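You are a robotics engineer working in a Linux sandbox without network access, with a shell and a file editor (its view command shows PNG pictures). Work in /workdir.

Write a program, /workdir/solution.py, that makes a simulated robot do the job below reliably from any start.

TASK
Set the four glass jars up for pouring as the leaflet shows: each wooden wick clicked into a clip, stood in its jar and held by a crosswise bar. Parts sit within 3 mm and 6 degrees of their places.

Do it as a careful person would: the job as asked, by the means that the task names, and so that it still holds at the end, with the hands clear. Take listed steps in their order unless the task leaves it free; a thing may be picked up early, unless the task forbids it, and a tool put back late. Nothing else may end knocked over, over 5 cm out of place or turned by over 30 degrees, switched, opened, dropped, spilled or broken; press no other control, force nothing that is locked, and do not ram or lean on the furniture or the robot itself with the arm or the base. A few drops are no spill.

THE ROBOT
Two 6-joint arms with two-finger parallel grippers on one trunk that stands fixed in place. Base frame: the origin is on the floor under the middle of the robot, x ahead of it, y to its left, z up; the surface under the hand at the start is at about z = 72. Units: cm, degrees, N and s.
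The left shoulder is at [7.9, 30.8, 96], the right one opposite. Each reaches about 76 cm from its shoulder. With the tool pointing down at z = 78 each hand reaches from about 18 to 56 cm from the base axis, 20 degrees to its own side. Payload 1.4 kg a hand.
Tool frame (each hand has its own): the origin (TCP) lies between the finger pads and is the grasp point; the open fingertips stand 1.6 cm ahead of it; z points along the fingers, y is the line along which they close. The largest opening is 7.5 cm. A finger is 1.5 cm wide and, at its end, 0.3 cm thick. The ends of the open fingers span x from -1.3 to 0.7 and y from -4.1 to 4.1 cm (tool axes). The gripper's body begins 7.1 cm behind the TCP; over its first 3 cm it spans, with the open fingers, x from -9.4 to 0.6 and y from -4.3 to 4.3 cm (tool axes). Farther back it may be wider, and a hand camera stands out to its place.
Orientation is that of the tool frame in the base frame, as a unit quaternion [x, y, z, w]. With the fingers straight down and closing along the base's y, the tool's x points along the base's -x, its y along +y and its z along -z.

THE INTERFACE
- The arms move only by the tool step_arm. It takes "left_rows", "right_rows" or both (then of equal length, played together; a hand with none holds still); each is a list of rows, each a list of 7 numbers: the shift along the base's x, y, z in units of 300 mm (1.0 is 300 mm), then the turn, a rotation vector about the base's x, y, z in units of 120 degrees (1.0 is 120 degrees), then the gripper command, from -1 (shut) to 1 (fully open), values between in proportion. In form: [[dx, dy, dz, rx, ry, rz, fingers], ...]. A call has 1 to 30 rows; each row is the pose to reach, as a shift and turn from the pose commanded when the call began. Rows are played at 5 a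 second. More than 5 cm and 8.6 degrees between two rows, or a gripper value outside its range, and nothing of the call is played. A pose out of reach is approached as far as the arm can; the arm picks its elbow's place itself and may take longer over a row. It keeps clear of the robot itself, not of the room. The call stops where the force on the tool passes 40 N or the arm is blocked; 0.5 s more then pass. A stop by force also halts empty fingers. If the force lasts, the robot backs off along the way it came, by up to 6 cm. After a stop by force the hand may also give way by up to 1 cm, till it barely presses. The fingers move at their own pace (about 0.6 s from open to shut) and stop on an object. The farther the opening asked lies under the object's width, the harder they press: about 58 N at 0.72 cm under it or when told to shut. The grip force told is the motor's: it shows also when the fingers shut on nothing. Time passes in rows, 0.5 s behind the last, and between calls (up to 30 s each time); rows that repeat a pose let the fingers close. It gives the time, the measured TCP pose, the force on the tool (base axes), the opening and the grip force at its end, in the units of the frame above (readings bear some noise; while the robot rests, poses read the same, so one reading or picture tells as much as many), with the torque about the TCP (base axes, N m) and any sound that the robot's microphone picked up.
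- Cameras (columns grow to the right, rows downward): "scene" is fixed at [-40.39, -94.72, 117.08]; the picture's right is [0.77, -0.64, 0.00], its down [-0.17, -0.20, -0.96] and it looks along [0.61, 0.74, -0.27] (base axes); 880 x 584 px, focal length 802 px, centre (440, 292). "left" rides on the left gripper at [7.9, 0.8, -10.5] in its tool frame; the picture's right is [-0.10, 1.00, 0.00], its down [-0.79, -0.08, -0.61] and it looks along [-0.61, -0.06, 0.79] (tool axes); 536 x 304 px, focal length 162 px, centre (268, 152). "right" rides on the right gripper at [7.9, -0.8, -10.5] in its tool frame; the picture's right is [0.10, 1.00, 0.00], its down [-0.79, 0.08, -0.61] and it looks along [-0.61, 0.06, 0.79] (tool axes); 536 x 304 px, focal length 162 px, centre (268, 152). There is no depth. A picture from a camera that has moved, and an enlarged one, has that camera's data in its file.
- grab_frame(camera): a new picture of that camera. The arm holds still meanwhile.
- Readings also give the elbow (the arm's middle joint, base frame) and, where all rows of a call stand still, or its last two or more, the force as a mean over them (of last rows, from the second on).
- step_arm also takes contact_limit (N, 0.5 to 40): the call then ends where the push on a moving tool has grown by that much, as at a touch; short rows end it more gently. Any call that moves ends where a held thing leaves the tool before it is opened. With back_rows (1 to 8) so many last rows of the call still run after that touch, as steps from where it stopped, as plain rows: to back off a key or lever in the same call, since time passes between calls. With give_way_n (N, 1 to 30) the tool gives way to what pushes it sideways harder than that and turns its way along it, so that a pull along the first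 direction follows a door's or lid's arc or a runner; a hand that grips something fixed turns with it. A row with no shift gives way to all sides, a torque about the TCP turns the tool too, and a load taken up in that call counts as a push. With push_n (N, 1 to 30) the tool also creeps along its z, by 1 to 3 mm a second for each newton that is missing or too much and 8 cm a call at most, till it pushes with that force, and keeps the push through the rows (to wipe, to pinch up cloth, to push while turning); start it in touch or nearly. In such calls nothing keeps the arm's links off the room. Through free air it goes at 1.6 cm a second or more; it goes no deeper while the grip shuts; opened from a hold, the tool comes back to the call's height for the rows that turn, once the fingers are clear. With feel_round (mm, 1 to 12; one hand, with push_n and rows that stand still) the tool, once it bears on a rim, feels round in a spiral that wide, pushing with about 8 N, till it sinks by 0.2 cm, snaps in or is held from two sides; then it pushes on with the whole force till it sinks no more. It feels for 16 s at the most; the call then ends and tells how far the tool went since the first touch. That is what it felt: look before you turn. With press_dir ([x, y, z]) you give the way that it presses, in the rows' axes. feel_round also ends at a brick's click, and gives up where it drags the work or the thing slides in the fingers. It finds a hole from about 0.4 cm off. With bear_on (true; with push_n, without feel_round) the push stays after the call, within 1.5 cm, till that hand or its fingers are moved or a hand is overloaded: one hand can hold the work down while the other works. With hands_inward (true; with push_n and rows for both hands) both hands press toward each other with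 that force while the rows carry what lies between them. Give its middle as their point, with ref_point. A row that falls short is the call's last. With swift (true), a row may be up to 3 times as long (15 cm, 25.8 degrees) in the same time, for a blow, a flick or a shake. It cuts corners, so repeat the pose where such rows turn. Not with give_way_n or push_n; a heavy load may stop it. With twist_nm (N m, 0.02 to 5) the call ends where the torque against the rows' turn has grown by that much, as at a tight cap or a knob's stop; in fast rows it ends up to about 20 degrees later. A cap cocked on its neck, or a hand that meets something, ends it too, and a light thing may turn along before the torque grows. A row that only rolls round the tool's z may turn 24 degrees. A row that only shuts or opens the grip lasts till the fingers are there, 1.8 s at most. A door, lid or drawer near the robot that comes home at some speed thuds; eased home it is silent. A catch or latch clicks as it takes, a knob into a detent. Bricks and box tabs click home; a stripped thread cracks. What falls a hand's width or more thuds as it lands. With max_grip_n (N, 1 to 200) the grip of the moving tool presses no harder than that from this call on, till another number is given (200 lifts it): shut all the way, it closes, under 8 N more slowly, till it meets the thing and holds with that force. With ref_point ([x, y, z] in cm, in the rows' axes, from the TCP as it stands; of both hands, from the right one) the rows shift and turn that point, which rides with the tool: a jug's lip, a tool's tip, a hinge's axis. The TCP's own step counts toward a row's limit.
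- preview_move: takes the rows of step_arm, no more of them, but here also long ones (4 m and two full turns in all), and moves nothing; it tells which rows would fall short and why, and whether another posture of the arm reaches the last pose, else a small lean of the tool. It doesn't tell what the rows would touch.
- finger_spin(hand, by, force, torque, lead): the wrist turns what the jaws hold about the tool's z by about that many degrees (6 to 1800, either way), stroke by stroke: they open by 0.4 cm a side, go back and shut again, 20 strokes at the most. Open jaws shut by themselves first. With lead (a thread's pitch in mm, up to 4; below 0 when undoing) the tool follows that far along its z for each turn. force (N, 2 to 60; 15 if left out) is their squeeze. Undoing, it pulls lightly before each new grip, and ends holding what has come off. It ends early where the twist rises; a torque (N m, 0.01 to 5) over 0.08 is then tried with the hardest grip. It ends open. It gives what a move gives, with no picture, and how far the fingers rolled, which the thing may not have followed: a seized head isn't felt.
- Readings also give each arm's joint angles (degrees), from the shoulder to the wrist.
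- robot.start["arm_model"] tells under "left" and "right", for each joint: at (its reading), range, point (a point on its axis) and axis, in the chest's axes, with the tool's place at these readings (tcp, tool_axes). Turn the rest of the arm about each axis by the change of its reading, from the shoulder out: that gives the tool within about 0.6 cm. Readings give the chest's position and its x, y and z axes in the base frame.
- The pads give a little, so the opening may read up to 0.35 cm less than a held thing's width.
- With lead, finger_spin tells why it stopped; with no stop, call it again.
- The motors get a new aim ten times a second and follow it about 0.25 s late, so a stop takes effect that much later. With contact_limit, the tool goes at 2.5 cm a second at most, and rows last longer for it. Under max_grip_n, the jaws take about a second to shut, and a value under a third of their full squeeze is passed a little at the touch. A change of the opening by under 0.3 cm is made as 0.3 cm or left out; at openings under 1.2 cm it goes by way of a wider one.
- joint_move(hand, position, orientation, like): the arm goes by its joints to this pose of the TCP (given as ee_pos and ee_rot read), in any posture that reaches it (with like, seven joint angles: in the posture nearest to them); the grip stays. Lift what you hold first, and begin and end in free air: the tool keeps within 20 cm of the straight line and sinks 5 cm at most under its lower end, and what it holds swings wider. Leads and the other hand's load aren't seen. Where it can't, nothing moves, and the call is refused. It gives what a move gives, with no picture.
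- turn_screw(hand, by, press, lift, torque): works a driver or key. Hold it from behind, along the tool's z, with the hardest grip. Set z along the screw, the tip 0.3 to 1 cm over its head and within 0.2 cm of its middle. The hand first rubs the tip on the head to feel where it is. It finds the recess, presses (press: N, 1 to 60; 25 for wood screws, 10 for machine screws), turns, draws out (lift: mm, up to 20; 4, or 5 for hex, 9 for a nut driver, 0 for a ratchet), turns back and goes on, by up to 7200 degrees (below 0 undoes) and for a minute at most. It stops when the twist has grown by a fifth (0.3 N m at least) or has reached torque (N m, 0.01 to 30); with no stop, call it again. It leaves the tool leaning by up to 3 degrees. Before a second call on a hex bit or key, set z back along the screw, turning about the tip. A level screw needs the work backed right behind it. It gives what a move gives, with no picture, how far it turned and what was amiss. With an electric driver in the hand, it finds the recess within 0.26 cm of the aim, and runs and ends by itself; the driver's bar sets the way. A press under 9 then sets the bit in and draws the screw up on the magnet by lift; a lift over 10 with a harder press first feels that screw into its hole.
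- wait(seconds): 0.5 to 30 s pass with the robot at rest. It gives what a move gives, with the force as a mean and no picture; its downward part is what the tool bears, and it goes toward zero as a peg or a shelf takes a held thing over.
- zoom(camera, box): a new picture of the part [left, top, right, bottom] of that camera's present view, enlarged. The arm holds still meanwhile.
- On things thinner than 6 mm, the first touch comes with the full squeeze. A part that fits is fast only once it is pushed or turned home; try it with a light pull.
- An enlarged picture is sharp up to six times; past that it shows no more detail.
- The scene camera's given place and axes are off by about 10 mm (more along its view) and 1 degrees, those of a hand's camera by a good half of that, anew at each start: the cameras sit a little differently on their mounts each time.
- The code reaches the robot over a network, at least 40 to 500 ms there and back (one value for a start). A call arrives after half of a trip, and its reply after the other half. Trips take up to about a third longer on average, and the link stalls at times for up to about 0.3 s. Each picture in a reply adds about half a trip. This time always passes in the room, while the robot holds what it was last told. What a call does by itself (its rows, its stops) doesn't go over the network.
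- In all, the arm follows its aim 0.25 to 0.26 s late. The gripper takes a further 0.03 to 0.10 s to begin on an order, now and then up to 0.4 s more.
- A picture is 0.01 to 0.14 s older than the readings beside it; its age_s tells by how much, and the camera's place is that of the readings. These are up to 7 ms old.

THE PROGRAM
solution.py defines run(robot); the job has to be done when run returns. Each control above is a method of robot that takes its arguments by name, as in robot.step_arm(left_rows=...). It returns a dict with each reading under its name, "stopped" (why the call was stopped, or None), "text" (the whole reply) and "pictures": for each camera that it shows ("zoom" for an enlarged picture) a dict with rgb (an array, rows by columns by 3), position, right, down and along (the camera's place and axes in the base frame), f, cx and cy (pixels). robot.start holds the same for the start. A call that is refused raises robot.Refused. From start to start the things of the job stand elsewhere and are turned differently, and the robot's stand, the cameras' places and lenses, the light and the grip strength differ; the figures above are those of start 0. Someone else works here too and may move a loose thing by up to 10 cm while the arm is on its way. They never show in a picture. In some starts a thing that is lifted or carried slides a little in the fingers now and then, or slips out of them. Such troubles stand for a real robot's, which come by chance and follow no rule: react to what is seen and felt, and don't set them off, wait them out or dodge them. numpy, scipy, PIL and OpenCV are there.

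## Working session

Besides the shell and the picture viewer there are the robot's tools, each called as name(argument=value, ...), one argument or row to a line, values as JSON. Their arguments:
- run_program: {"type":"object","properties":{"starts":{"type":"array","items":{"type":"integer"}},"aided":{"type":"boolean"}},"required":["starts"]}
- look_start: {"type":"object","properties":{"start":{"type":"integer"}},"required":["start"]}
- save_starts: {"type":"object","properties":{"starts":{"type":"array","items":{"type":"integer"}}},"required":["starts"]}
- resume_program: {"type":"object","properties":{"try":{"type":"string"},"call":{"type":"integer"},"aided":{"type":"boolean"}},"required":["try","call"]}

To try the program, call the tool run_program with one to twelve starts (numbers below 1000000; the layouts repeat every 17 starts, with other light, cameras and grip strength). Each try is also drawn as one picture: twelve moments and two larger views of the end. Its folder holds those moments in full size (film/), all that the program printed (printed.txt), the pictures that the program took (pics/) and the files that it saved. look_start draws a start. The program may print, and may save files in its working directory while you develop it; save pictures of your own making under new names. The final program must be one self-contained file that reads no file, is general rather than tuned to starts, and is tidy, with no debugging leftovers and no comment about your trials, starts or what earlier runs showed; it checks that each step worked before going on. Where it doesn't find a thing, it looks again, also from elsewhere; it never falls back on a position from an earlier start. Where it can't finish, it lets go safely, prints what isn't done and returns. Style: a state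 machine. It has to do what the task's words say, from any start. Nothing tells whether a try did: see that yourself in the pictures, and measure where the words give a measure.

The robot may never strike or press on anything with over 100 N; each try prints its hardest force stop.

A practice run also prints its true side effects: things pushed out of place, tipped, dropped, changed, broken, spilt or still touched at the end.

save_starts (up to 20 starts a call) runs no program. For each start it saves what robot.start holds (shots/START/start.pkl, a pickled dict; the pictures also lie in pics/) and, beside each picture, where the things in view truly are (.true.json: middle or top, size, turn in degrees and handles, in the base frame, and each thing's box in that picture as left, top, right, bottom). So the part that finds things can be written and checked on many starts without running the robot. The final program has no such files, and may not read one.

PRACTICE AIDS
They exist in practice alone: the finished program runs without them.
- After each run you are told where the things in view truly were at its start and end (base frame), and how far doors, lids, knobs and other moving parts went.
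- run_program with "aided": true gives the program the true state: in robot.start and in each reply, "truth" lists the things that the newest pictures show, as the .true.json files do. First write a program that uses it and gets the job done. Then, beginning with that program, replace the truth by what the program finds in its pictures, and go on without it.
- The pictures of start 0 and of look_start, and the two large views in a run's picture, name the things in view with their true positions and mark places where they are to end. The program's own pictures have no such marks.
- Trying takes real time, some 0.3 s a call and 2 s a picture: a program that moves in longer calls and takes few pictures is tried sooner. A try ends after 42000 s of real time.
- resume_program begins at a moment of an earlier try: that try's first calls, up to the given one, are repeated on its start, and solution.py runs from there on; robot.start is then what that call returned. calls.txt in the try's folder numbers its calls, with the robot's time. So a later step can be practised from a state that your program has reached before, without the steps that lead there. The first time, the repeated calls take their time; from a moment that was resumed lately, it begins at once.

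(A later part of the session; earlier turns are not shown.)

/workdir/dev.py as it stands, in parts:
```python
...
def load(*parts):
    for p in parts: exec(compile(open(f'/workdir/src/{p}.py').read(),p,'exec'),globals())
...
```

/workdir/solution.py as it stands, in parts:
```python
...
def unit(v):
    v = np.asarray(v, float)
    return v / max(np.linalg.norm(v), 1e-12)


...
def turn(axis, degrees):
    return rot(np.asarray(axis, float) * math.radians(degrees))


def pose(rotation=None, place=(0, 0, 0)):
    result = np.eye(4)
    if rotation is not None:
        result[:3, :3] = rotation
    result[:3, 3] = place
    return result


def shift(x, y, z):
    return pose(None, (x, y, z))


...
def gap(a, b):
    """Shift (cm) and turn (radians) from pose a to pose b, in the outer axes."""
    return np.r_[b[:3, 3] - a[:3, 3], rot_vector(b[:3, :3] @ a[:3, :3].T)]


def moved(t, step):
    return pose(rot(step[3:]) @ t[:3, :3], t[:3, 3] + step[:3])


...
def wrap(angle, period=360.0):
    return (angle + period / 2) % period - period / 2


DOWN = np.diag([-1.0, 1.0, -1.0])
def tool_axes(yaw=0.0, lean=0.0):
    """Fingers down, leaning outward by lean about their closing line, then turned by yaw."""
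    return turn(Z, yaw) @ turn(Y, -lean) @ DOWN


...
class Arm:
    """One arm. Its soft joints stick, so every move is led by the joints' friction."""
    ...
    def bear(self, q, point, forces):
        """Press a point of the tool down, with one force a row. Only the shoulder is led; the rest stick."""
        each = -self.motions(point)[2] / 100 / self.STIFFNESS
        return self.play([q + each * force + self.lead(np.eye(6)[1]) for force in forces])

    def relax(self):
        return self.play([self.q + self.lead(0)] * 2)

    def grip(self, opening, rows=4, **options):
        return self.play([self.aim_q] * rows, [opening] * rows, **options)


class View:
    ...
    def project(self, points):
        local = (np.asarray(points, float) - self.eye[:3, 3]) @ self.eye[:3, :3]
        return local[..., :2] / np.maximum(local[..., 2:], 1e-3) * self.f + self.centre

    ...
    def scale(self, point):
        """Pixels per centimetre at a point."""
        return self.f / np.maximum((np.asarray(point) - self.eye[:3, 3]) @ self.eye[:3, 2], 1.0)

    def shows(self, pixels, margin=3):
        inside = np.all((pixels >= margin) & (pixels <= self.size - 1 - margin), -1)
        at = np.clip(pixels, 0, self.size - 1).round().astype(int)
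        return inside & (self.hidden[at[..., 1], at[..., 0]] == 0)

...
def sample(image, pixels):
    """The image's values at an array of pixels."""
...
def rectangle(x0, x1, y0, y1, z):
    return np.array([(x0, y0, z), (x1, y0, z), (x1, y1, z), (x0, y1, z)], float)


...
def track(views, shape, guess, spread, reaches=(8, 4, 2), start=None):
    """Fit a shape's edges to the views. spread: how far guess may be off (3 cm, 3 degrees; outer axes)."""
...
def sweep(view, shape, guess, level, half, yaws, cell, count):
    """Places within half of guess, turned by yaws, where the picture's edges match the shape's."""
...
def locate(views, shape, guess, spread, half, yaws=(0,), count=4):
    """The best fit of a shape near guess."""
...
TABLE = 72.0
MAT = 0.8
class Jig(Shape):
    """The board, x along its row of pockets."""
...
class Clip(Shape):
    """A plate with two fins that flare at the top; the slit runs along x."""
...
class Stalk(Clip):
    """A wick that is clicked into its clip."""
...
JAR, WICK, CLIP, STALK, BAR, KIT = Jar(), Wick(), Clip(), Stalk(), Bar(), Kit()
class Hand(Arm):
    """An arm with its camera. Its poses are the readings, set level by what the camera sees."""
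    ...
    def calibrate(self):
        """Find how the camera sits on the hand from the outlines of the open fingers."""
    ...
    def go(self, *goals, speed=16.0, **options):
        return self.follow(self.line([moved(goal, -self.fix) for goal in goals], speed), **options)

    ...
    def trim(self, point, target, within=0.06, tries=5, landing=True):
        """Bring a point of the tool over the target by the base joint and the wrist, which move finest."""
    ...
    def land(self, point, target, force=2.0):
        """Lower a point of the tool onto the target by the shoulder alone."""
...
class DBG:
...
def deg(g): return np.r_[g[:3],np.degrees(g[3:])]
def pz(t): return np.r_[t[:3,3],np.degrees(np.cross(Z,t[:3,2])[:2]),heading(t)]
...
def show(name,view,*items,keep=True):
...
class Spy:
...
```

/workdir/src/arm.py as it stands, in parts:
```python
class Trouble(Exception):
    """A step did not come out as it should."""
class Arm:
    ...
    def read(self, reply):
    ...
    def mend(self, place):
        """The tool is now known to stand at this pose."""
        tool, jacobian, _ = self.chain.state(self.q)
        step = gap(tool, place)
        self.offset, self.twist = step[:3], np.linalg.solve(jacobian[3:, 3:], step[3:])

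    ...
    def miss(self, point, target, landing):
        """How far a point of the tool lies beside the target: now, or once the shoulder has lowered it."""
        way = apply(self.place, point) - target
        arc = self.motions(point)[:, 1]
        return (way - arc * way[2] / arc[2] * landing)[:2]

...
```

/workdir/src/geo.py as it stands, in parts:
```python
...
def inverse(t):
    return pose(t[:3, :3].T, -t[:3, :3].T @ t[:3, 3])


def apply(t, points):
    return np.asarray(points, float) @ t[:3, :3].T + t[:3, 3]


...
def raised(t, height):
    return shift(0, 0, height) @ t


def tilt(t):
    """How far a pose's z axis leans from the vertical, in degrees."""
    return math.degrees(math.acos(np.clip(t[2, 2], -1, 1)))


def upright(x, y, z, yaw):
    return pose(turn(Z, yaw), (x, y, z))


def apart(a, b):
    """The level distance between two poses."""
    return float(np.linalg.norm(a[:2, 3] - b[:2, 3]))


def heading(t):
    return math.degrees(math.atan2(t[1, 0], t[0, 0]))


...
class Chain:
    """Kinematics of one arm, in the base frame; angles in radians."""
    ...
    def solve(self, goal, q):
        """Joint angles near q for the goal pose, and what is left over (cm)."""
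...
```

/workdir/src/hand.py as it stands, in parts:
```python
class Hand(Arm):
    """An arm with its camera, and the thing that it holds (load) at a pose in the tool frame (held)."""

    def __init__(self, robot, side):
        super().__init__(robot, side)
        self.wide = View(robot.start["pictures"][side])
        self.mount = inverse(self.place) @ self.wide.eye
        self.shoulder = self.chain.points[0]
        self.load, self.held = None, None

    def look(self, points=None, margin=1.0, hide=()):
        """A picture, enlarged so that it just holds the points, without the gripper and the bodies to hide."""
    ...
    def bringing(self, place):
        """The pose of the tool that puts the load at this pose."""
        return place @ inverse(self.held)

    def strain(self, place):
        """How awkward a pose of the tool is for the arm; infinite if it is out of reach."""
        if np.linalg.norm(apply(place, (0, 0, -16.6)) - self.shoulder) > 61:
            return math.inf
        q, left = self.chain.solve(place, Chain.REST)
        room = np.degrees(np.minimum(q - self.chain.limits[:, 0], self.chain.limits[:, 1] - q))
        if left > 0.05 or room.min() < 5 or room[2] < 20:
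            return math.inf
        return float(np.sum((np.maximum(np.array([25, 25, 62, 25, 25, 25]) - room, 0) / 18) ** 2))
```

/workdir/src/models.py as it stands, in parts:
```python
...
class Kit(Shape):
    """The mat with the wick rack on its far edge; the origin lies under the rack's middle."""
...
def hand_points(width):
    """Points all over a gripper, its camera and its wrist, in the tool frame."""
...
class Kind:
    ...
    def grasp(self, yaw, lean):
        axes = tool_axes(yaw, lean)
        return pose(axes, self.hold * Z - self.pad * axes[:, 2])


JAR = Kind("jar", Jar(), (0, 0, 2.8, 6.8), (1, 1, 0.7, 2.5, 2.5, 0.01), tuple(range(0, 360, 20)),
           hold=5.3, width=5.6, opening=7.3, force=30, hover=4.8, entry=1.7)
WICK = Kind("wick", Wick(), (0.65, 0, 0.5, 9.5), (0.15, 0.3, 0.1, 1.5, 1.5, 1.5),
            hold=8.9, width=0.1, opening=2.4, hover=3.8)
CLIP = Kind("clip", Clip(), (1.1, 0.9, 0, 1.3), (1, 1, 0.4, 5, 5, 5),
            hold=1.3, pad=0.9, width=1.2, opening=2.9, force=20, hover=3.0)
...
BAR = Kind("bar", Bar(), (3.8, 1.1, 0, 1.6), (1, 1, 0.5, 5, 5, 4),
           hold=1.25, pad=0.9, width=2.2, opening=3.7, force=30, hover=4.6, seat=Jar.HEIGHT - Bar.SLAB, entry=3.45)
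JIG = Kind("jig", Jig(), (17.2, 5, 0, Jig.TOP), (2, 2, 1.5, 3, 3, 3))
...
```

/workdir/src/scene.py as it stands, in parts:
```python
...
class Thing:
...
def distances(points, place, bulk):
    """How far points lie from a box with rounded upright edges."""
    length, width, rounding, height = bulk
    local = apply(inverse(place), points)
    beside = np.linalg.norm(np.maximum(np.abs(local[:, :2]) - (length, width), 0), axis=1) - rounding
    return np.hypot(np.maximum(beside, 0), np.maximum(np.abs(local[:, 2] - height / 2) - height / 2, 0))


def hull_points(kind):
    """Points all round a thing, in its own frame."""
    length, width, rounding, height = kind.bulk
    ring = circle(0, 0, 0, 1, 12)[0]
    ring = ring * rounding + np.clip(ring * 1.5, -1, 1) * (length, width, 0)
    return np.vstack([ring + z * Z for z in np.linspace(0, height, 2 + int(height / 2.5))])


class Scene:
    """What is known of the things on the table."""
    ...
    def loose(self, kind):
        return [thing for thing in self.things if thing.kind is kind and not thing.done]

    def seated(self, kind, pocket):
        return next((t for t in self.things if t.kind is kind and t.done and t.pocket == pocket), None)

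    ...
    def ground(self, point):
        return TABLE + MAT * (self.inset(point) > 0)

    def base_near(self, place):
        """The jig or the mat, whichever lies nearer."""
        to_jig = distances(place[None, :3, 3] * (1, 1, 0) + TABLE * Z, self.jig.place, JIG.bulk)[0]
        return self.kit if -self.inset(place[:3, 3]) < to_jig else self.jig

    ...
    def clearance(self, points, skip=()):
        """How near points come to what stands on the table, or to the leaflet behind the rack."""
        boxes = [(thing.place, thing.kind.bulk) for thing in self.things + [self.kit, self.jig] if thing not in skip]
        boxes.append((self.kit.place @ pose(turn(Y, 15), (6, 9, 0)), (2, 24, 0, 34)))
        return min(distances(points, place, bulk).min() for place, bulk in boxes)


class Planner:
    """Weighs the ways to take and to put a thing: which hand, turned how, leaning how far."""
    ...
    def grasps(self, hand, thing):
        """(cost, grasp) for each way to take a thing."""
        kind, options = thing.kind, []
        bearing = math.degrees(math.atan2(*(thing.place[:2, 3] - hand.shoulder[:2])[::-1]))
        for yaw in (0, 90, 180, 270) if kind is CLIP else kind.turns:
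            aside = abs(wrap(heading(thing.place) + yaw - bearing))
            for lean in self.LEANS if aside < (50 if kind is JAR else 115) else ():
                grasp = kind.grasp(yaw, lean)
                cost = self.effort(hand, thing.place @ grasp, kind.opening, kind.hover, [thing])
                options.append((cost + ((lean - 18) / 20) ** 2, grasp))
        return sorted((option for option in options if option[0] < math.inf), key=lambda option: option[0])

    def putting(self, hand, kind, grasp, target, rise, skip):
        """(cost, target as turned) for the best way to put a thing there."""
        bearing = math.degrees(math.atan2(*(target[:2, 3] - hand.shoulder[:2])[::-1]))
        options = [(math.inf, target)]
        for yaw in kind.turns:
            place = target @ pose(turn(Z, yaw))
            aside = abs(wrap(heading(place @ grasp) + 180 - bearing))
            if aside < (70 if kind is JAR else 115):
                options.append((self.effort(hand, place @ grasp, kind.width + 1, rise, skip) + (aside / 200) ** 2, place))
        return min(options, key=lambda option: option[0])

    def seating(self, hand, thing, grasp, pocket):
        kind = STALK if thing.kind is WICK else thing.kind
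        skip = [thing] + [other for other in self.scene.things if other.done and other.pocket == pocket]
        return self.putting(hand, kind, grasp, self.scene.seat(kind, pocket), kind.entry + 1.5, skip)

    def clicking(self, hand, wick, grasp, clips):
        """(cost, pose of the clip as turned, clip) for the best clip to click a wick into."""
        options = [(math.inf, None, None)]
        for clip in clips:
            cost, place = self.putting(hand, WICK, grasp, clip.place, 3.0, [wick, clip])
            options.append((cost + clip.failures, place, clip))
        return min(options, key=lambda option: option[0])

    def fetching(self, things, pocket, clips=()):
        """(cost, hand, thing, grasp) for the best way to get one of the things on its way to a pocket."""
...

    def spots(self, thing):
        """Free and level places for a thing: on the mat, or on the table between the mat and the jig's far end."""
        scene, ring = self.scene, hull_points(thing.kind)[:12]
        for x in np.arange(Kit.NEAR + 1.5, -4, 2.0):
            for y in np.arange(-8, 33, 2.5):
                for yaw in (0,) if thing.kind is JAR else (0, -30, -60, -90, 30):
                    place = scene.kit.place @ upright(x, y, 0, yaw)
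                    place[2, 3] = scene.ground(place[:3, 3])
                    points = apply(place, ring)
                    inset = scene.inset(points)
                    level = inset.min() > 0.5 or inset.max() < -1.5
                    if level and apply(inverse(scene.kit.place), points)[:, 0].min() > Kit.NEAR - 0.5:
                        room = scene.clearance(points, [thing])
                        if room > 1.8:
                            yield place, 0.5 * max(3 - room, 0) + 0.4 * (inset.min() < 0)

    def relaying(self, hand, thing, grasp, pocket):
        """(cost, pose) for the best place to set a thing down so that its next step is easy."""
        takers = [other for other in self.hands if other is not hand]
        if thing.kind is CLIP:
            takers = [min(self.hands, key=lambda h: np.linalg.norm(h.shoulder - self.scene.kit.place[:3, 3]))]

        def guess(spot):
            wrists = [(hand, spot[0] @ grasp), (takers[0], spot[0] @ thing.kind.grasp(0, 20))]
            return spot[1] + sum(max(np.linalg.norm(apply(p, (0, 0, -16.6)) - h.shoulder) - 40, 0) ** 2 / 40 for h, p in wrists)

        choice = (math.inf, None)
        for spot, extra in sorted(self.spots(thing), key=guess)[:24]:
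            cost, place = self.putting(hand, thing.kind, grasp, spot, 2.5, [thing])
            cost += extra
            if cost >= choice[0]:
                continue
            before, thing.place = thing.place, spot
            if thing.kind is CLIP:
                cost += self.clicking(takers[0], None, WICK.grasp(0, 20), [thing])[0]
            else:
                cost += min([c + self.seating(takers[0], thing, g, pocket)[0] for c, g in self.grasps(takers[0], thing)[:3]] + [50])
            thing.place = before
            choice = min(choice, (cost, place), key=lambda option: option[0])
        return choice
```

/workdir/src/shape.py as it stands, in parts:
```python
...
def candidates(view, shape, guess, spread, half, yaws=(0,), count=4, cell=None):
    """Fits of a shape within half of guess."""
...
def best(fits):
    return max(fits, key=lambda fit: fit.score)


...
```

```bash
cd /workdir && python3 - <<'E'
s=open('src/hand.py').read()
s=s.replace("self.shoulder = self.chain.points[0]","self.shoulder = np.r_[self.chain.points[0, :2], self.chain.points[1, 2]]")
a=s.index('    def strain(')
s=s[:a]+'''    def bearing(self, place):
        return math.degrees(math.atan2(*(place[:2, 3] - self.shoulder[:2])[::-1]))

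    def stretch(self, place):
        """How far the wrist lies from the shoulder at a pose of the tool."""
        return float(np.linalg.norm(apply(place, self.WRIST) - self.shoulder))

    def strain(self, place):
        """How awkward a pose of the tool is for the arm; infinite if it is out of reach."""
        if self.stretch(place) > 54:
            return math.inf
        q, left = self.chain.solve(place, Chain.REST)
        room = np.degrees(np.minimum(q - self.chain.limits[:, 0], self.chain.limits[:, 1] - q))
        if left > 0.05 or room.min() < 5 or room[2] < 28:
            return math.inf
        return float(np.sum((np.maximum(np.array([25, 25, 64, 25, 25, 25]) - room, 0) / 18) ** 2))
'''
s=s.replace('''(held)."""
''','''(held)."""
    WRIST = (-4.3, 0.0, -24.0)
''')
open('src/hand.py','w').write(s)
s=open('src/scene.py').read()
s=s.replace('''        bearing = math.degrees(math.atan2(*(thing.place[:2, 3] - hand.shoulder[:2])[::-1]))
''','').replace("heading(thing.place) + yaw - bearing","heading(thing.place) + yaw - hand.bearing(thing.place)")
s=s.replace('''        bearing = math.degrees(math.atan2(*(target[:2, 3] - hand.shoulder[:2])[::-1]))
''','').replace("+ 180 - bearing","+ 180 - hand.bearing(target)")
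s=s.replace("options.append((cost + clip.failures, place, clip))","options.append((cost + clip.failures + apart(clip.place, self.scene.jig.place) / 20, place, clip))")
a=s.index('    def spots(')
s=s[:a]+'''    def spots(self, thing):
        """(cost, pose) of free and level places for a thing: on the mat, or on the table to its left."""
        scene, ring = self.scene, hull_points(thing.kind)[:12]
        least = {BAR: 1.2, JAR: 1.5}.get(thing.kind, 0.9)
        for x in np.arange(Kit.NEAR, -4, 1.5):
            for y in np.arange(-8, 33, 1.5):
                for yaw in (0,) if thing.kind is JAR else (0, -30, -60, -90, 30):
                    place = scene.kit.place @ upright(x, y, 0, yaw)
                    place[2, 3] = scene.ground(place[:3, 3])
                    points = apply(place, ring)
                    inset = scene.inset(points)
                    if inset.min() > 0.5 or (inset.max() < -0.9 and scene.bare(points)):
                        room = scene.clearance(np.vstack([points, place[:3, 3]]), [thing])
                        if room > least:
                            yield 0.5 * max(least + 1.5 - room, 0) + 0.3 * (inset.min() < 0), place

    def relaying(self, hand, thing, grasp, pocket):
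        """(cost, pose) for the best place to set a thing down so that its next step is easy."""
        kind, taker = thing.kind, next(other for other in self.hands if other is not hand)
        if kind is CLIP:
            taker = min(self.hands, key=lambda other: other.stretch(self.scene.kit.place))
        takes = [(WICK if kind is CLIP else kind).grasp(yaw, 28) for yaw in (0, 180)]

        def guess(spot):
            stretches = hand.stretch(spot[1] @ grasp), min(taker.stretch(spot[1] @ take) for take in takes)
            return spot[0] + sum(max(stretch - 47, 0) ** 2 / 10 for stretch in stretches)

        choice = (math.inf, None)
        for rank, (cost, spot) in enumerate(sorted(self.spots(thing), key=guess)):
            if rank > (15 if choice[0] < self.RELAY else 150):
                break
            effort, place = self.putting(hand, kind, grasp, spot, 2.5, [thing])
            cost += effort
            if cost < choice[0]:
                before, thing.place = thing.place, spot
                if kind is CLIP:
                    cost += self.clicking(taker, None, WICK.grasp(0, 20), [thing])[0]
                else:
                    cost += min([c + self.seating(taker, thing, g, pocket)[0] for c, g in self.grasps(taker, thing)[:3]] + [50])
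                thing.place = before
                choice = min(choice, (cost, place), key=lambda option: option[0])
        return choice
'''
s=s.replace('''    def base_near(''','''    def bare(self, points):
        """Whether a picture has shown nothing but table round these points."""
        return apply(inverse(self.kit.place), points)[:, 0].min() > Kit.NEAR - 1.5

    def base_near(''')
open('src/scene.py','w').write(s)
E
(python3 plan_test.py 0 1 2 3 4 5 6 7 8 > /tmp/p1.txt 2>&1 &  python3 plan_test.py 9 10 11 12 13 14 15 16 > /tmp/p2.txt 2>&1; wait); cat /tmp/p1.txt /tmp/p2.txt | grep -v Lj | cut -c1-220; grep -o '^[0-9]* [0-9]*s' /tmp/p1.txt /tmp/p2.txt | tr '\n' ' '
```

```text
     Rw20:0.0c1.2~0.1(-13,8,-30) Lc20:0.0>0.0 Rw20:0.0c1.5~0.1(-13,8,-30) Lc20:0.0>0.0 Rw35:0.8c2.8>0.6 Rw20:0.0c2.1>0.1 
     Lb20:0.0>0.0 Lb28:1.2>0.0 Rb3:0.8~0.1(-15,8,0) Lb20:0.0>0.0 Rb12:1.2>0.2
     Rw28:0.3c1.4~0.3(-19,22,30) Lc20:0.0>0.0 Rw28:0.2c1.6~0.3(-19,22,30) Lc20:0.0>0.0 Rw35:0.7c2.0>0.3 Rw28:0.2c2.5>0.0 
     Lb28:0.3>0.0 Rb12:0.2~0.4(-19,28,-90) Lb20:0.0>0.0 Rb28:0.8>0.8 Rb20:0.2>0.1
     Rw20:0.0c1.2~0.4(-19,19,0) Lc20:0.0>0.0 Rw35:0.7c1.6>0.7 Rw28:0.2c1.8>0.0 Rw20:0.0c2.5>0.0 
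     Lb35:1.0>1.0 Rb12:0.2~0.4(-19,26,-90) Lb20:0.0>0.0 Rb20:1.2>0.2 Rb12:0.5>0.1
     Rw20:0.0c1.3~0.8(-6,8,-30) Lc20:0.2>0.6 Rw12:0.1c1.5~0.5(-6,8,-30) Lc20:0.2>0.2 Rw20:0.0c2.0>0.3 Rw12:0.1c2.8>0.1 
     Lb12:0.1>0.2 Lb20:0.7>0.4 Rb12:2.9>0.4 Rb3:3.5>0.1
     Rw20:0.0c1.4~0.4(-19,19,30) Lc20:0.0>0.0 Rw20:0.0c1.5~0.4(-19,19,30) Lc20:0.0>0.0 Rw28:0.2c1.8>0.5 Rw20:0.0c2.1>0.0 
     Lb20:0.1>0.0 Rb12:0.3~0.4(-19,26,-90) Lb20:0.0>0.0 Rb20:0.5>1.1 Rb12:0.5>0.0
     Lw28:0.4c1.2>0.0 Lw35:1.1c1.5>0.1 Rw28:0.3c2.0~0.1(-6,7,0) Lc20:0.0>0.0 Rw20:0.0c2.5~0.3(-6,2,0) Lc28:0.3>0.0 
     Lb20:0.0>0.0 Lb20:0.0>0.0 Lb20:0.0>0.0 Lb28:0.5>0.0
     Lw35:1.0c1.2>2.2 Rw28:0.3c1.7~0.4(-19,14,30) Lc20:0.0>0.1 Rw20:0.1c1.9~0.3(-6,7,0) Lc28:0.3>0.0 Rw20:0.0c2.6~0.4(-6,7,0) Lc28:0.3>0.1 
     Lb12:0.1>0.2 Lb20:0.0>0.1 Lb28:0.4>0.0 Lb35:0.9>0.1
     Rw20:0.1c1.1~0.3(-19,16,30) Lc20:0.0>0.0 Rw20:0.0c1.4~0.3(-19,16,30) Lc20:0.0>0.0 Rw35:0.7c1.8>1.3 Rw28:0.2c2.3>0.1 
     Lb20:0.0>0.0 Lb35:2.4>0.0 Rb3:0.6~0.3(-15,8,0) Lb28:0.2>0.0 Rb20:2.3>0.3
     Rw20:0.1c1.2~0.3(-19,16,30) Lc20:0.0>0.0 Rw20:0.0c1.6~0.3(-19,16,30) Lc20:0.0>0.0 Rw35:0.7c2.0>1.5 Rw28:0.2c3.9>0.2 
     Lb20:0.1>0.0 Lb35:2.3>0.2 Rb12:0.2~0.3(-15,8,0) Lb28:0.2>0.0 Rb20:0.9>0.8
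     Lw35:0.9c1.2>1.3 Rw20:0.0c1.6~0.3(-6,8,-30) Lc20:0.1>0.1 Rw20:0.0c1.7~0.2(-6,8,-30) Lc20:0.1>0.0 Rw12:0.1c2.7>0.5 
     Lb12:0.1>0.0 Lb12:0.2>0.0 Lb28:1.6>0.4 Lb35:1.1>0.2
     Rw20:0.0c1.2~0.3(-19,22,30) Lc20:0.0>0.0 Rw20:0.0c1.5~0.3(-19,22,30) Lc20:0.0>0.0 Rw28:0.2c1.9>0.4 Rw20:0.0c2.4>0.0 
     Lb20:0.1>0.0 Rb12:0.2~0.4(-19,28,-90) Lb20:0.0>0.0 Rb20:0.9>1.3 Rb12:0.3>0.2
     Rw20:0.0c1.1~0.3(-6,8,0) Lc20:0.0>0.2 Rw20:0.0c1.5~0.1(-6,8,0) Lc20:0.0>0.1 Rw35:0.8c2.0>0.7 Rw20:0.0c1.7>0.4 
     Lb12:0.1>0.0 Lb20:0.0>0.1 Lb28:1.2>0.1 Rb12:1.9>1.4
     Lw20:0.0c1.2>0.0 Lw28:0.3c1.4>0.5 Lw35:1.1c1.6>1.8 Rw20:0.0c2.3~0.1(-15,8,30) Lc12:0.1>0.0 
     Lb20:0.0>0.0 Lb12:0.4>0.0 Lb12:0.1>0.0 Lb28:1.3>1.1
     Rw28:0.2c1.2~0.3(-19,22,30) Lc20:0.0>0.0 Rw20:0.2c1.5~0.3(-19,22,30) Lc20:0.0>0.0 Rw35:0.7c1.8>0.6 Rw20:0.1c2.0>0.1 
     Rb20:0.0~0.4(-19,31,-90) Lb20:0.0>0.0 Rb12:0.1~0.4(-19,31,-90) Lb20:0.0>0.0 Rb35:0.7>0.2 Rb20:0.2>0.1
     Rw28:0.3c1.2~0.3(-19,29,30) Lc20:0.0>0.0 Rw28:0.2c1.8~0.3(-19,29,30) Lc20:0.0>0.0 Rw35:0.7c1.8>0.6 Rw28:0.2c2.4>0.0 
     Rb12:0.1~0.6(-19,31,-90) Lb20:0.0>0.0 Rb20:0.0~0.5(-19,32,-90) Lb20:0.0>0.0 Rb28:0.8>1.0 Rb20:0.2>0.0
     Rw28:0.3c1.3~0.3(-19,14,30) Lc20:0.0>0.0 Rw28:0.2c1.5~0.3(-19,14,30) Lc20:0.0>0.0 Rw28:0.7c1.8~0.3(-19,14,30) Lc20:0.0>0.0 Rw35:1.0c2.5~0.6(-19,16,30) Lc28:0.2>0.0 
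     Lb20:0.0>0.0 Lb35:1.0>0.0 Rb20:0.0~0.1(-15,8,0) Lb20:0.1>0.0 Rb35:1.0>1.4
     Rw28:0.3c1.4~0.5(-19,23,30) Lc20:0.0>0.0 Rw28:0.6c1.7~0.5(-19,23,30) Lc20:0.0>0.0 Rw35:0.9c2.1~0.3(-19,25,30) Lc20:0.0>0.0 Rw35:3.1c2.5~0.3(-19,25,30) Lc20:0.0>0.0 
     Lb20:0.0>0.0 Lb28:0.3>0.0 Lb35:1.2>0.0 Rb35:0.8>1.9
/tmp/p1.txt:0 8s /tmp/p1.txt:1 9s /tmp/p1.txt:2 8s /tmp/p1.txt:3 7s /tmp/p1.txt:4 8s /tmp/p1.txt:5 6s /tmp/p1.txt:6 9s /tmp/p1.txt:7 8s /tmp/p1.txt:8 8s /tmp/p2.txt:9 9s /tmp/p2.txt:10 10s /tmp/p2.txt:11 9s /tmp/p2.txt:12 7s /tmp/p2.txt:13 9s /tmp/p2.txt:14 9s /tmp/p2.txt:15 10s /tmp/p2.txt:16 7s 
```

```bash
cd /workdir && cat > src/sight.py <<'E'


class Sight:
    """Finds the things with the hands' cameras and keeps the scene and the hands' poses true."""
    GOOD = 0.52
    RESTS = {BAR: [pose(turn(X, roll), (0, y, z)) for roll, y, z in
                   ((22, 0, 0.4), (-22, 0, 0.4), (90, 0.8, 1.1), (-90, -0.8, 1.1), (180, 0, 1.6))],
             CLIP: [pose(turn(axis, side * 25), (0, 0, 0.4)) for axis in (X, Y) for side in (-1, 1)]}

    def __init__(self, scene):
        self.scene = scene

    def look(self, hand, points=None, margin=1.0):
        """A picture without the hand's load."""
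        return hand.look(points, margin, [apply(hand.carried, hand.load.kind.shape.corners)] if hand.load else [])

    def shape_of(self, base):
        if base is self.scene.jig:
            return Jig([thing.pocket for thing in self.scene.things if thing.kind is JAR and thing.done])
        return base.kind.shape

    def discover(self, hand, kind, guess, half):
        """Search widely for the jig or the mat. Gives its pose, or None."""
        view = self.look(hand)
        shape = self.shape_of(self.scene.jig) if kind is JIG and self.scene.jig else kind.shape
        fits = candidates(view, shape, guess, (3, 3, 1.5, 4, 4, 5), half, range(-48, 49, 4) if kind is JIG else range(-24, 25, 4), 14, 0.7)
        for fit in fits if kind is KIT else ():
            grid = np.mgrid[Kit.NEAR + 1:-2:1.0, 1 - Kit.SIDE:Kit.SIDE:1.0, MAT:1].reshape(3, -1).T
            pixels = view.project(apply(fit.place, grid))
            tones = sample(view.tone, pixels[view.shows(pixels)])
            fit.score *= min(1.0, 0.35 + np.sum(tones[:, 2] > tones[:, 0]) / max(len(tones), 100))
        fit = best(fits)
        show('discover', view, (shape, fit.place))  #D
        note('discover', kind.name, fit.score, fit.count, pz(fit.place), sorted(round(f.score, 2) for f in fits)[-4:])  #D
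        return hand.level(fit.place, TABLE) if fit.score > 0.6 and tilt(fit.place) < 9 else None

    def anchor(self, hand, base, half=0.0):
        """Mend the hand's pose by the jig or the mat. False if too little of it is seen."""
        view, shape = self.look(hand), self.shape_of(base)
        fit = locate(view, shape, base.place, base.kind.spread, half, (-4, 0, 4))
        if fit.score < 0.62:
            fit = best([fit] + candidates(view, shape, base.place, base.kind.spread, 3.5, (-6, -3, 0, 3, 6), 8, 0.4))
        place = base.place @ inverse(fit.place) @ hand.place
        show('anchor', view, (shape, fit.place))  #D
        note('anchor', hand.side, base.kind.name, fit.score, fit.count, deg(gap(hand.place, place)), 'sd', deg(np.sqrt(np.diag(fit.scatter))) if fit.count else None)  #D
        if fit.score < self.GOOD or np.linalg.norm(gap(hand.place, place) / np.repeat([5, 0.16], 3)) > 1:
            return False
        hand.mend(place)
        return True

    def rest(self, view, kind, fit):
        """Try whether a thing lies tilted or on its side, or else stands flat on the ground."""
        flat = upright(*fit.place[:2, 3], self.scene.ground(fit.place[:3, 3]), heading(fit.place))
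        if fit.score < 0.7:
            for rest in self.RESTS.get(kind, ()):
                guess = raised(flat, TABLE - flat[2, 3]) @ rest
                fit = best([fit] + candidates(view, kind.shape, guess, kind.spread, 1.2, (-8, 0, 8), 2))
        if kind in (CLIP, STALK) and tilt(fit.place) < 5 and abs(fit.place[2, 3] - flat[2, 3]) < 0.5:
            level = track([view], kind.shape, flat, (1, 1, 0.05, 0.5, 0.5, 5), (4, 2, 2), fit.place)
            fit = level if level.score > fit.score - 0.05 else fit
        return fit

    def find(self, hand, thing, half=0.0):
        """See a thing again, within half of where it was. False if it is not there."""
        kind, view = thing.kind, self.look(hand, thing.corners, 0.8 + half)
        fit = locate(view, kind.shape, thing.place, kind.spread, half, (0,) if kind is JAR else (-6, 0, 6))
        if thing.pocket is None and (half or kind in (CLIP, STALK)):
            fit = self.rest(view, kind, fit)
        show('find ' + kind.name, view, (kind.shape, fit.place))  #D
        note('find', kind.name, fit.score, fit.count, deg(gap(thing.place, fit.place)), 'at', pz(fit.place))  #D
        if fit.score > self.GOOD:
            thing.place = fit.place
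        return fit.score > self.GOOD

    def see_load(self, hand):
        """See how the load sits in the fingers. False if it is not seen there."""
        kind = hand.load.kind
        view = hand.look(apply(hand.carried, kind.shape.corners), 1.2)
        spread = kind.spread if kind is WICK else np.minimum(kind.spread, (0.5, 0.5, 0.5, 3, 3, 2))
        fit = locate(view, kind.shape, hand.carried, spread)
        if fit.score < 0.62 and kind is not WICK:
            fit = locate(view, kind.shape, hand.carried, kind.spread, 1.2)
        show('load', view, (kind.shape, fit.place))  #D
        note('load', kind.name, fit.score, fit.count, deg(gap(hand.carried, fit.place)), 'width', hand.width)  #D
        if fit.score > 0.45:
            hand.held = inverse(hand.place) @ fit.place
        return fit.score > 0.45

    def scan(self, hand, centre, kinds):
        """Note all things of these kinds that lie round a point."""
        views = [self.look(hand, centre + rectangle(x - 6, x + 6, y - 9, y + 9, 0), 2.5) for x in (-6, 6) for y in (-9, 9)]
        views.append(self.look(hand, centre + rectangle(-12, 12, -18, 18, 0), 2))
        for kind in kinds:
            tile, yaws = {JAR: (9, (0,)), BAR: (9, range(0, 180, 6))}.get(kind, (6, range(0, 180, 15)))
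            rough = []
            for x, y in np.mgrid[tile / 2 - 13.5:13.5:tile, tile / 2 - 18:18:tile].reshape(2, -1).T:
                point = centre + (x, y, 0)
                guess = upright(*point[:2], self.scene.ground(point), 0)
                middle = apply(guess, kind.shape.middle)
                view = min(views[:4], key=lambda v: np.abs(v.project(middle) / v.size - 0.5).max())
                cell = 1.3 * max(kind.shape.cell, 1.2 / float(view.scale(middle)))
                rough += sweep(view, kind.shape, guess, tile / 2, yaws, cell, 3)
            found = []
            for fit in sorted(rough, key=lambda fit: -fit.score)[:20]:
                if all(apart(fit.place, other.place) > 1.8 for other in found):
                    corners = apply(fit.place, kind.shape.corners)
                    view = max(views, key=lambda v: v.shows(v.project(corners)).mean() + v.f / 1e4)
                    hopeful, fit = fit.score > 0.4, track([view], kind.shape, fit.place, kind.spread, (6, 4, 2))
                    fit = self.rest(view, kind, fit) if hopeful or fit.score > 0.45 else fit
                    if fit.score > self.GOOD:
                        found.append(fit)
            for fit in found:
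                self.note(kind, fit.place)
            note('scan', kind.name, [(round(f.score, 2), pz(f.place).round(1).tolist()) for f in found])  #D
            show('scan', views[4], *[(kind.shape, f.place) for f in found])  #D

    def note(self, kind, place):
        """Enter a thing into the scene, unless it is known."""
        middle = apply(place, kind.shape.middle)[None]
        for thing in self.scene.things:
            if distances(middle, thing.place, thing.kind.bulk)[0] < 0.7 and (thing.kind is not JAR or kind is JAR):
                if thing.kind is kind and not thing.done:
                    thing.place = place
                return
        self.scene.things.append(Thing(kind, place))
E
cat > src/job.py <<'E'


class Job:
    """The state machine. Each state is a method that gives the next state."""
    STEPS = ((JAR, (3, 2, 1, 0)), (STALK, (0, 1, 2, 3)), (BAR, (0, 1, 2, 3)))

    def __init__(self, robot):
        self.robot = robot
        self.left, self.right = self.hands = Hand(robot, "left"), Hand(robot, "right")
        self.scene = Scene()
        self.sight, self.planner = Sight(self.scene), Planner(self.scene, self.hands)
        self.hand = self.thing = self.grasp = self.kind = self.pocket = self.target = None
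        self.troubles = 0

    def run(self):
        state = self.begin
        while state:
            note('==', state.__name__, DBG.clock)  #D
            try:
                state = state()
            except Trouble as trouble:
                note('TROUBLE', str(trouble))  #D
                print(trouble)
                self.troubles += 1
                state = self.recover

    # Moving about

    def travel(self, hand, goal, opening=None, skip=()):
        """Go to a pose over whatever stands in the way."""
        for other in self.hands:
            if other is not hand and apart(other.place, self.parking(other)) > 8:
                self.cross(other, self.parking(other), None, ())
        self.cross(hand, goal, opening, skip)

    def cross(self, hand, goal, opening, skip):
        start, points = hand.place, hand_points(max(hand.width, opening or 0))
        if hand.load:
            points = np.vstack([points, apply(hand.held, hull_points(hand.load.kind))])
        speed, skip = 14 if hand.load else 24, [hand.load, *skip]
        for height in min(start[2, 3], goal[2, 3]) + np.arange(0, 24, 1.5):
            ways = [raised(end, max(height - end[2, 3], 0)) for end in (start, goal)]
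            turning = gap(*ways)
            clouds = [apply(moved(ways[0], turning * s), points) for s in np.linspace(0, 1, 4 + int(apart(*ways) / 1.5))]
            if min(min(self.scene.clearance(cloud, skip), cloud[:, 2].min() - TABLE - 2) for cloud in clouds[1:-1]) > 1.0:
                break
        note('travel', hand.side, pz(goal @ pose(DOWN)), 'height', height, 'q', np.degrees(hand.solve(goal)[0]).round())  #D
        goals = [way for way, end in zip(ways, (start, goal)) if way[2, 3] > end[2, 3] + 0.3]
        hand.go(*goals, goal, speed=speed, opening=opening)

    def parking(self, hand):
        return pose(tool_axes(), (28, 1.08 * hand.shoulder[1], TABLE + 26))

    def overlook(self, centre, hands=None, distance=34.0):
        """Bring a hand's camera over a point. Gives that hand."""
        options = []
        for hand in hands or self.hands:
            for yaw in (0, hand.bearing(pose(None, centre))):
                for lean in (0, 10, 20, 30):
                    axes = tool_axes(yaw, lean)
                    place = pose(axes, centre - axes @ (distance * unit((-0.25, 0, 1)) + hand.mount[:3, 3]))
                    options.append((hand.strain(place) + lean / 15 + abs(yaw) / 60 + 100 * bool(hand.load), hand, place))
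        cost, hand, place = min(options, key=lambda option: option[0])
        if math.isinf(cost):
            raise Trouble("no hand can look there")
        self.travel(hand, place, None if hand.load else Arm.FULL)
        return hand

    def steer(self, point, target, within, measure, landing=False):
        """Look and trim in turn, till a point of the tool is over the target."""
        for attempt in range(5):
            measure()
            error = np.linalg.norm(self.hand.miss(point(), target(), landing))
            note('steer', error, self.hand.miss(point(), target(), landing))  #D
            if error < within * (1 + 0.2 * attempt):
                return
            self.hand.trim(point(), target(), 0.7 * within, landing)
        if error > 2.5 * within:
            raise Trouble("the hand does not settle over its aim")

    def anchor(self, base, half=0.0):
        if not self.sight.anchor(self.hand, base, half):
            raise Trouble(f"the {base.kind.name} is not seen where it was")

    def see(self, thing, half=0.0):
        if not self.sight.find(self.hand, thing, half):
            self.scene.things.remove(thing)
            raise Trouble(f"a {thing.kind.name} is not where it was")

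    def see_load(self):
        if not self.sight.see_load(self.hand):
            raise Trouble(f"the {self.thing.kind.name} is not seen in the hand")

    def let_go(self):
        hand, thing = self.hand, self.thing
        hand.relax()
        hand.grip(thing.kind.width + min(thing.kind.opening - thing.kind.width, 1.2 if thing.kind is JAR else 9), 5)
        thing.place, hand.load = hand.carried, None
        self.scene.things.append(thing)
        hand.go(raised(hand.place, thing.kind.hover), speed=7)

    # States

    def begin(self):
        """Calibrate the cameras; find the jig, the mat and the wicks."""
        scene, sight = self.scene, self.sight
        for hand, y in ((self.left, 30), (self.right, -17)):
            hand.go(pose(tool_axes(), (33, y, TABLE + 28)), speed=24)
            hand.calibrate()
        found = {}
        for hand, kind, guess in ((self.left, JIG, upright(45, 18, TABLE, -90)), (self.right, KIT, upright(50, -15, TABLE, 0))):
            found[kind] = sight.discover(hand, kind, guess, (18, 22))
        scene.jig, scene.kit = Thing(JIG, found[JIG]), Thing(KIT, found[KIT])
        scene.things += [Thing(WICK, scene.kit.place @ shift(0, y, MAT)) for y in Kit.SLOTS]
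        centre = apply(scene.kit.place, (-11.5, 0, 0))
        self.hand = self.overlook(centre, [self.right])
        self.anchor(scene.kit, 3)
        view = self.hand.look()
        fit = locate(view, JIG.shape, scene.jig.place, JIG.spread, 3.5, (-6, -3, 0, 3, 6))
        show('tie', view, (JIG.shape, fit.place)); note('tie', fit.score, deg(gap(scene.jig.place, fit.place)))  #D
        if fit.score > 0.6:
            place = upright(*fit.place[:2, 3], TABLE, heading(fit.place))
            self.left.mend(place @ inverse(scene.jig.place) @ self.left.place)
            scene.jig.place = place
        sight.scan(self.hand, centre, (BAR, CLIP))
        return self.choose

    def choose(self):
        """Take the leaflet's next step that is not done yet, and the easiest thing for it."""
        scene = self.scene
        todo = [(kind, pocket) for kind, order in self.STEPS for pocket in order if not scene.seated(kind, pocket)]
        if not todo:
            return self.finish
        self.kind, self.pocket = todo[0]
        things, clips = scene.loose(self.kind), [clip for clip in scene.loose(CLIP) if tilt(clip.place) < 4]
        if self.kind is STALK and not things:
            things = scene.loose(WICK)
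        if not things:
            return self.search
        cost, self.hand, self.thing, self.grasp = self.planner.fetching(things, self.pocket, clips)
        if math.isinf(cost) and self.kind is STALK:
            cost, self.hand, self.thing, self.grasp = self.planner.fetching(scene.loose(CLIP), self.pocket)
        if math.isinf(cost):
            return self.search
        note('chosen', self.pocket, self.hand.side, self.thing.kind.name, cost, pz(self.thing.place), 'lean', tilt(self.grasp @ pose(DOWN)))  #D
        return self.pull if self.thing.kind is WICK else self.fetch

    def search(self):
        scene = self.scene
        self.searches = getattr(self, 'searches', 0) + 1
        if self.searches > 3:
            return self.finish
        if self.kind is JAR:
            centre, kinds = apply(scene.jig.place, (-8, 0, 0)) + (0, 22, 0), (JAR,)
        else:
            centre, kinds = apply(scene.kit.place, (-11.5, 0, 0)), (BAR, CLIP)
        self.hand = self.overlook(centre, None, 36)
        self.anchor(scene.base_near(pose(None, centre)), 3)
        self.sight.scan(self.hand, centre, kinds)
        return self.choose

    def fetch(self):
        """Take a thing that stands free."""
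        hand, thing, kind, scene = self.hand, self.thing, self.thing.kind, self.scene
        self.travel(hand, raised(thing.place @ self.grasp, kind.hover), kind.opening)
        anchored = self.sight.anchor(hand, scene.base_near(thing.place), 2.5) if kind is not JAR else False
        self.see(thing, 2.5)
        if kind is JAR:
            thing.place = hand.level(thing.place, TABLE + 0.4)
        if np.linalg.norm(gap(hand.place, raised(thing.place @ self.grasp, kind.hover)) / np.repeat([0.4, 0.04], 3)) > 1:
            hand.go(raised(thing.place @ self.grasp, kind.hover), speed=10)
            self.see(thing, 0.8)
        hand.go(thing.place @ self.grasp)
        point = apply(inverse(self.grasp), kind.hold * Z)
        self.steer(lambda: point, lambda: apply(thing.place, kind.hold * Z), 0.15 if kind is STALK else 0.2, lambda: self.see(thing))
        note('grasp error', deg(gap(thing.place @ self.grasp, hand.place)))  #D
        hand.held = inverse(hand.place) @ thing.place
        hand.grip(0, 6, max_grip_n=kind.force)
        self.take()
        hand.go(raised(hand.place, 2.5), speed=5)
        self.see_load()
        return self.deliver

    def take(self):
        """The fingers have shut on the thing, which now lies square between them."""
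        hand, thing = self.hand, self.thing
        if abs(hand.width - thing.kind.width) > 0.7:
            raise Trouble(f"the fingers did not shut on the {thing.kind.name}")
        error = gap(inverse(self.grasp), hand.held)
        hand.held = moved(inverse(self.grasp), error * (1, 0, 1, 0, 1, 0))
        hand.load, thing.pocket = thing, None
        self.scene.things.remove(thing)

    def pull(self):
        """Draw a wick out of the rack, square to its slot."""
        hand, wick, kit = self.hand, self.thing, self.scene.kit
        goal = wick.place @ self.grasp
        self.travel(hand, raised(goal, WICK.hover), WICK.opening)
        self.anchor(kit, 2.5)
        hand.go(raised(goal, WICK.hover - 0.6), speed=8)
        self.anchor(kit)
        hand.go(goal)
        self.anchor(kit)
        if np.linalg.norm(gap(hand.place, goal)[3:]) > math.radians(1.0):
            hand.go(goal)
        point = apply(inverse(self.grasp), 2 * Z)
        self.steer(lambda: point, lambda: apply(wick.place, 2 * Z), 0.1, lambda: self.anchor(kit))
        note('grasp error', deg(gap(goal, hand.place)))  #D
        hand.held = inverse(hand.place) @ wick.place
        hand.grip(0, 5, max_grip_n=WICK.force)
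        self.take()
        hand.go(raised(hand.place, 4.5), speed=4, free=False)
        self.anchor(kit)
        self.see_load()
        return self.click

    def click(self):
        """Push the wick into a clip till it snaps."""
        hand, scene = self.hand, self.scene
        clips = [clip for clip in scene.loose(CLIP) if tilt(clip.place) < 4]
        cost, place, clip = self.planner.clicking(hand, self.thing, inverse(hand.held), clips)
        if math.isinf(cost):
            raise Trouble("no clip lies ready")
        clip.place = place

        def over(height):
            return hand.bringing(raised(upright(*clip.place[:3, 3], heading(clip.place)), Clip.BASE + height))

        def foot():
            return hand.held[:3, 3]

        self.travel(hand, over(3.4))
        self.anchor(scene.kit, 2.5)
        self.see(clip, 2.5)
        self.see_load()
        hand.go(over(1.9))
        self.steer(foot, lambda: clip.place[:3, 3], 0.1, lambda: self.see(clip))
        hand.go(over(0.5), speed=3, free=False)
        hand.trim(foot(), apply(clip.place, 0.2 * Z), 0.09, True)
        hand.land(foot(), clip.place[2, 3] + Clip.BASE)
        note('landed', deg(gap(clip.place, hand.carried)))  #D
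        self.sight.see_load(hand)  #D
        q = hand.q
        for force in (8, 12, 16, 20, 24, 28):
            hand.bear(q, foot(), [force - 2, force, force])
            if "snap" in hand.heard:
                break
        snapped = "snap" in hand.heard
        note('pressed', force, snapped, deg(gap(clip.place, hand.carried)))  #D
        hand.bear(q, foot(), [0.6 * force, 0.3 * force, 0])
        hand.relax()
        if not snapped:
            hand.go(over(3))
            clip.failures += 1
            raise Trouble("the wick did not click")
        scene.things.remove(clip)
        self.thing.kind, hand.held = STALK, hand.held @ shift(0, 0, -Clip.BASE)
        hand.go(raised(hand.place, 2.5), speed=5)
        self.see_load()
        return self.deliver

    def deliver(self):
        """Decide whether this hand takes its load to the pocket or sets it down for the other."""
        hand, thing, grasp = self.hand, self.thing, inverse(self.hand.held)
        cost, self.target = (math.inf, None) if thing.kind is CLIP else self.planner.seating(hand, thing, grasp, self.pocket)
        note('seating', cost)  #D
        if cost < Planner.RELAY + 0.5:
            return self.install
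        other, spot = self.planner.relaying(hand, thing, grasp, self.pocket)
        note('relaying', other)  #D
        if cost < other + Planner.RELAY:
            return self.install
        if spot is None:
            raise Trouble(f"there is no place for the {thing.kind.name}")
        self.target = spot
        return self.set_down

    def set_down(self):
        hand, thing, base = self.hand, self.thing, self.scene.base_near(self.target)
        self.travel(hand, hand.bringing(raised(self.target, 2.5)))
        self.anchor(base, 2.5)
        self.see_load()
        hand.go(hand.bringing(raised(self.target, 0.5)))
        self.anchor(base)
        hand.land(hand.held[:3, 3], self.target[2, 3])
        note('landed', deg(gap(self.target, hand.carried)))  #D
        self.let_go()
        self.see(thing, 1.0)
        return self.choose

    def install(self):
        """Put the load in its place at the pocket."""
        hand, thing, kind, jig, seat = self.hand, self.thing, self.thing.kind, self.scene.jig, self.target

        def over(height):
            return hand.bringing(raised(seat, height))

        def foot():
            return hand.held[:3, 3]

        def measure():
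            self.anchor(jig)

        self.travel(hand, over(kind.entry + 1.5), skip=[t for t in self.scene.things if t.pocket == self.pocket and kind is BAR])
        self.anchor(jig, 2.5)
        self.see_load()
        hand.go(over(kind.entry + 0.5))
        if kind is JAR:
            self.steer(foot, lambda: apply(seat, (kind.entry - 0.1) * Z), 0.07, measure, True)
            hand.land(foot(), seat[2, 3] + kind.entry - 0.4, 1.0)
            note('entered', deg(gap(seat, hand.carried)))  #D
            hand.go(over(-0.25), speed=2.5, free=False)
        elif kind is STALK:
            self.steer(foot, lambda: seat[:3, 3], 0.4, measure)
            hand.go(over(0.5))
            self.steer(foot, lambda: seat[:3, 3], 0.08, measure, True)
            hand.land(foot(), seat[2, 3], 1.5)
        else:
            stalk = self.scene.seated(STALK, self.pocket)
            self.steer(foot, lambda: apply(stalk.place, Stalk.HEIGHT * Z), 0.13, measure)
            hand.go(over(1.1), speed=3, free=False)
            self.steer(foot, lambda: apply(seat, 0.4 * Z), 0.08, measure, True)
            hand.land(foot(), seat[2, 3], 1.5)
        measure()
        self.sight.see_load(hand)
        error = gap(seat, hand.carried)
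        note('seated', deg(error), hand.force)  #D
        if error[2] > 0.4:
            hand.go(over(kind.entry + 1.5), speed=4)
            raise Trouble(f"the {kind.name} does not go down to its place")
        thing.pocket = self.pocket
        self.let_go()
        return self.inspect

    def inspect(self):
        """See that the thing sits at its place."""
        thing = self.thing
        self.anchor(self.scene.jig)
        self.see(thing, 0.6)
        error = gap(self.scene.seat(thing.kind, self.pocket), thing.place)
        askew = 0 if thing.kind is JAR else wrap(heading(thing.place) - heading(self.scene.jig.place) - 90, 180)
        note('RESULT', thing.kind.name, self.pocket, error[:3], tilt(thing.place), askew)  #D
        thing.done = np.linalg.norm(error[:3]) < 0.25 and tilt(thing.place) < 4 and abs(askew) < 4
        if not thing.done:
            raise Trouble(f"the {thing.kind.name} does not sit right")
        return self.choose

    def recover(self):
        return self.finish

    def finish(self):
        print("finished")
        return None


def run(robot):
    robot = Spy(robot)  #D
    Job(robot).run()
E
cat > build.sh <<'E'
#!/bin/bash
# ./build.sh [extra parts]  : debug build;   ./build.sh final : stripped build
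cd /workdir; P="geo arm view shape models hand scene sight job"
if [ "$1" = final ]; then for p in $P; do grep -v '#D$' src/$p.py; done > solution.py
else for p in $P dbg "$@"; do cat src/$p.py; done > solution.py; fi
python3 -m py_compile solution.py
E
./build.sh; wc solution.py
```

```text
 1540  8665 73868 solution.py
```

run_program(
  starts=[0],
)

```text
start 0: the program ran to its end; ended at 25 s after 30 calls; force stops 0; side effects: none; picture: runs/017_start0/film.png
truly, at the start (base frame, cm): pouring jig middle [44.3, 13.1, 73.4], turned -95.0 degrees; glass jar middle [36.9, 48.6, 75.8], turned -90.0 degrees; wick clip middle [43.0, -11.4, 73.4], turned 0.0 degrees; centring bar middle [27.7, -6.7, 72.8], turned 89.0 degrees; glass jar middle [36.9, 39.4, 75.8], turned -90.0 degrees; wick clip middle [43.0, -16.8, 73.4], turned 0.0 degrees; centring bar middle [34.7, -16.8, 73.6], turned 0.0 degrees; glass jar middle [46.1, 39.4, 75.8], turned -90.0 degrees; wick clip middle [43.0, -22.2, 73.4], turned 0.0 degrees; centring bar middle [34.7, -22.2, 73.6], turned 0.0 degrees; glass jar middle [46.1, 48.6, 75.8], turned -90.0 degrees; wick clip middle [43.0, -27.6, 73.4], turned 0.0 degrees; centring bar middle [35.4, -29.8, 73.6], turned 36.0 degrees; wooden wick middle [49.0, -11.3, 77.5], turned 0.0 degrees; wooden wick middle [49.0, -16.9, 77.5], turned 0.0 degrees; wooden wick middle [49.0, -22.1, 77.5], turned 0.0 degrees
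truly, at the end (base frame, cm): pouring jig middle [44.3, 13.1, 73.4], turned -95.0 degrees; glass jar middle [36.9, 48.6, 75.8], turned -90.0 degrees; wick clip middle [43.0, -11.4, 73.4], turned 0.0 degrees; centring bar middle [27.7, -6.7, 72.8], turned 89.0 degrees; glass jar middle [36.9, 39.4, 75.8], turned -90.0 degrees; wick clip middle [43.0, -16.8, 73.4], turned 0.0 degrees; centring bar middle [34.7, -16.8, 73.6], turned 0.0 degrees; glass jar middle [46.1, 39.4, 75.8], turned -90.0 degrees; wick clip middle [43.0, -22.2, 73.4], turned 0.0 degrees; centring bar middle [34.7, -22.2, 73.6], turned 0.0 degrees; glass jar middle [46.1, 48.6, 75.8], turned -90.0 degrees; wick clip middle [43.0, -27.6, 73.4], turned 0.0 degrees; centring bar middle [35.4, -29.8, 73.6], turned 36.0 degrees; wooden wick middle [49.0, -11.3, 77.5], turned 0.0 degrees; wooden wick middle [49.0, -16.9, 77.5], turned 0.0 degrees; wooden wick middle [49.0, -22.1, 77.5], turned 0.0 degrees
a jar is not where it was
finished
```

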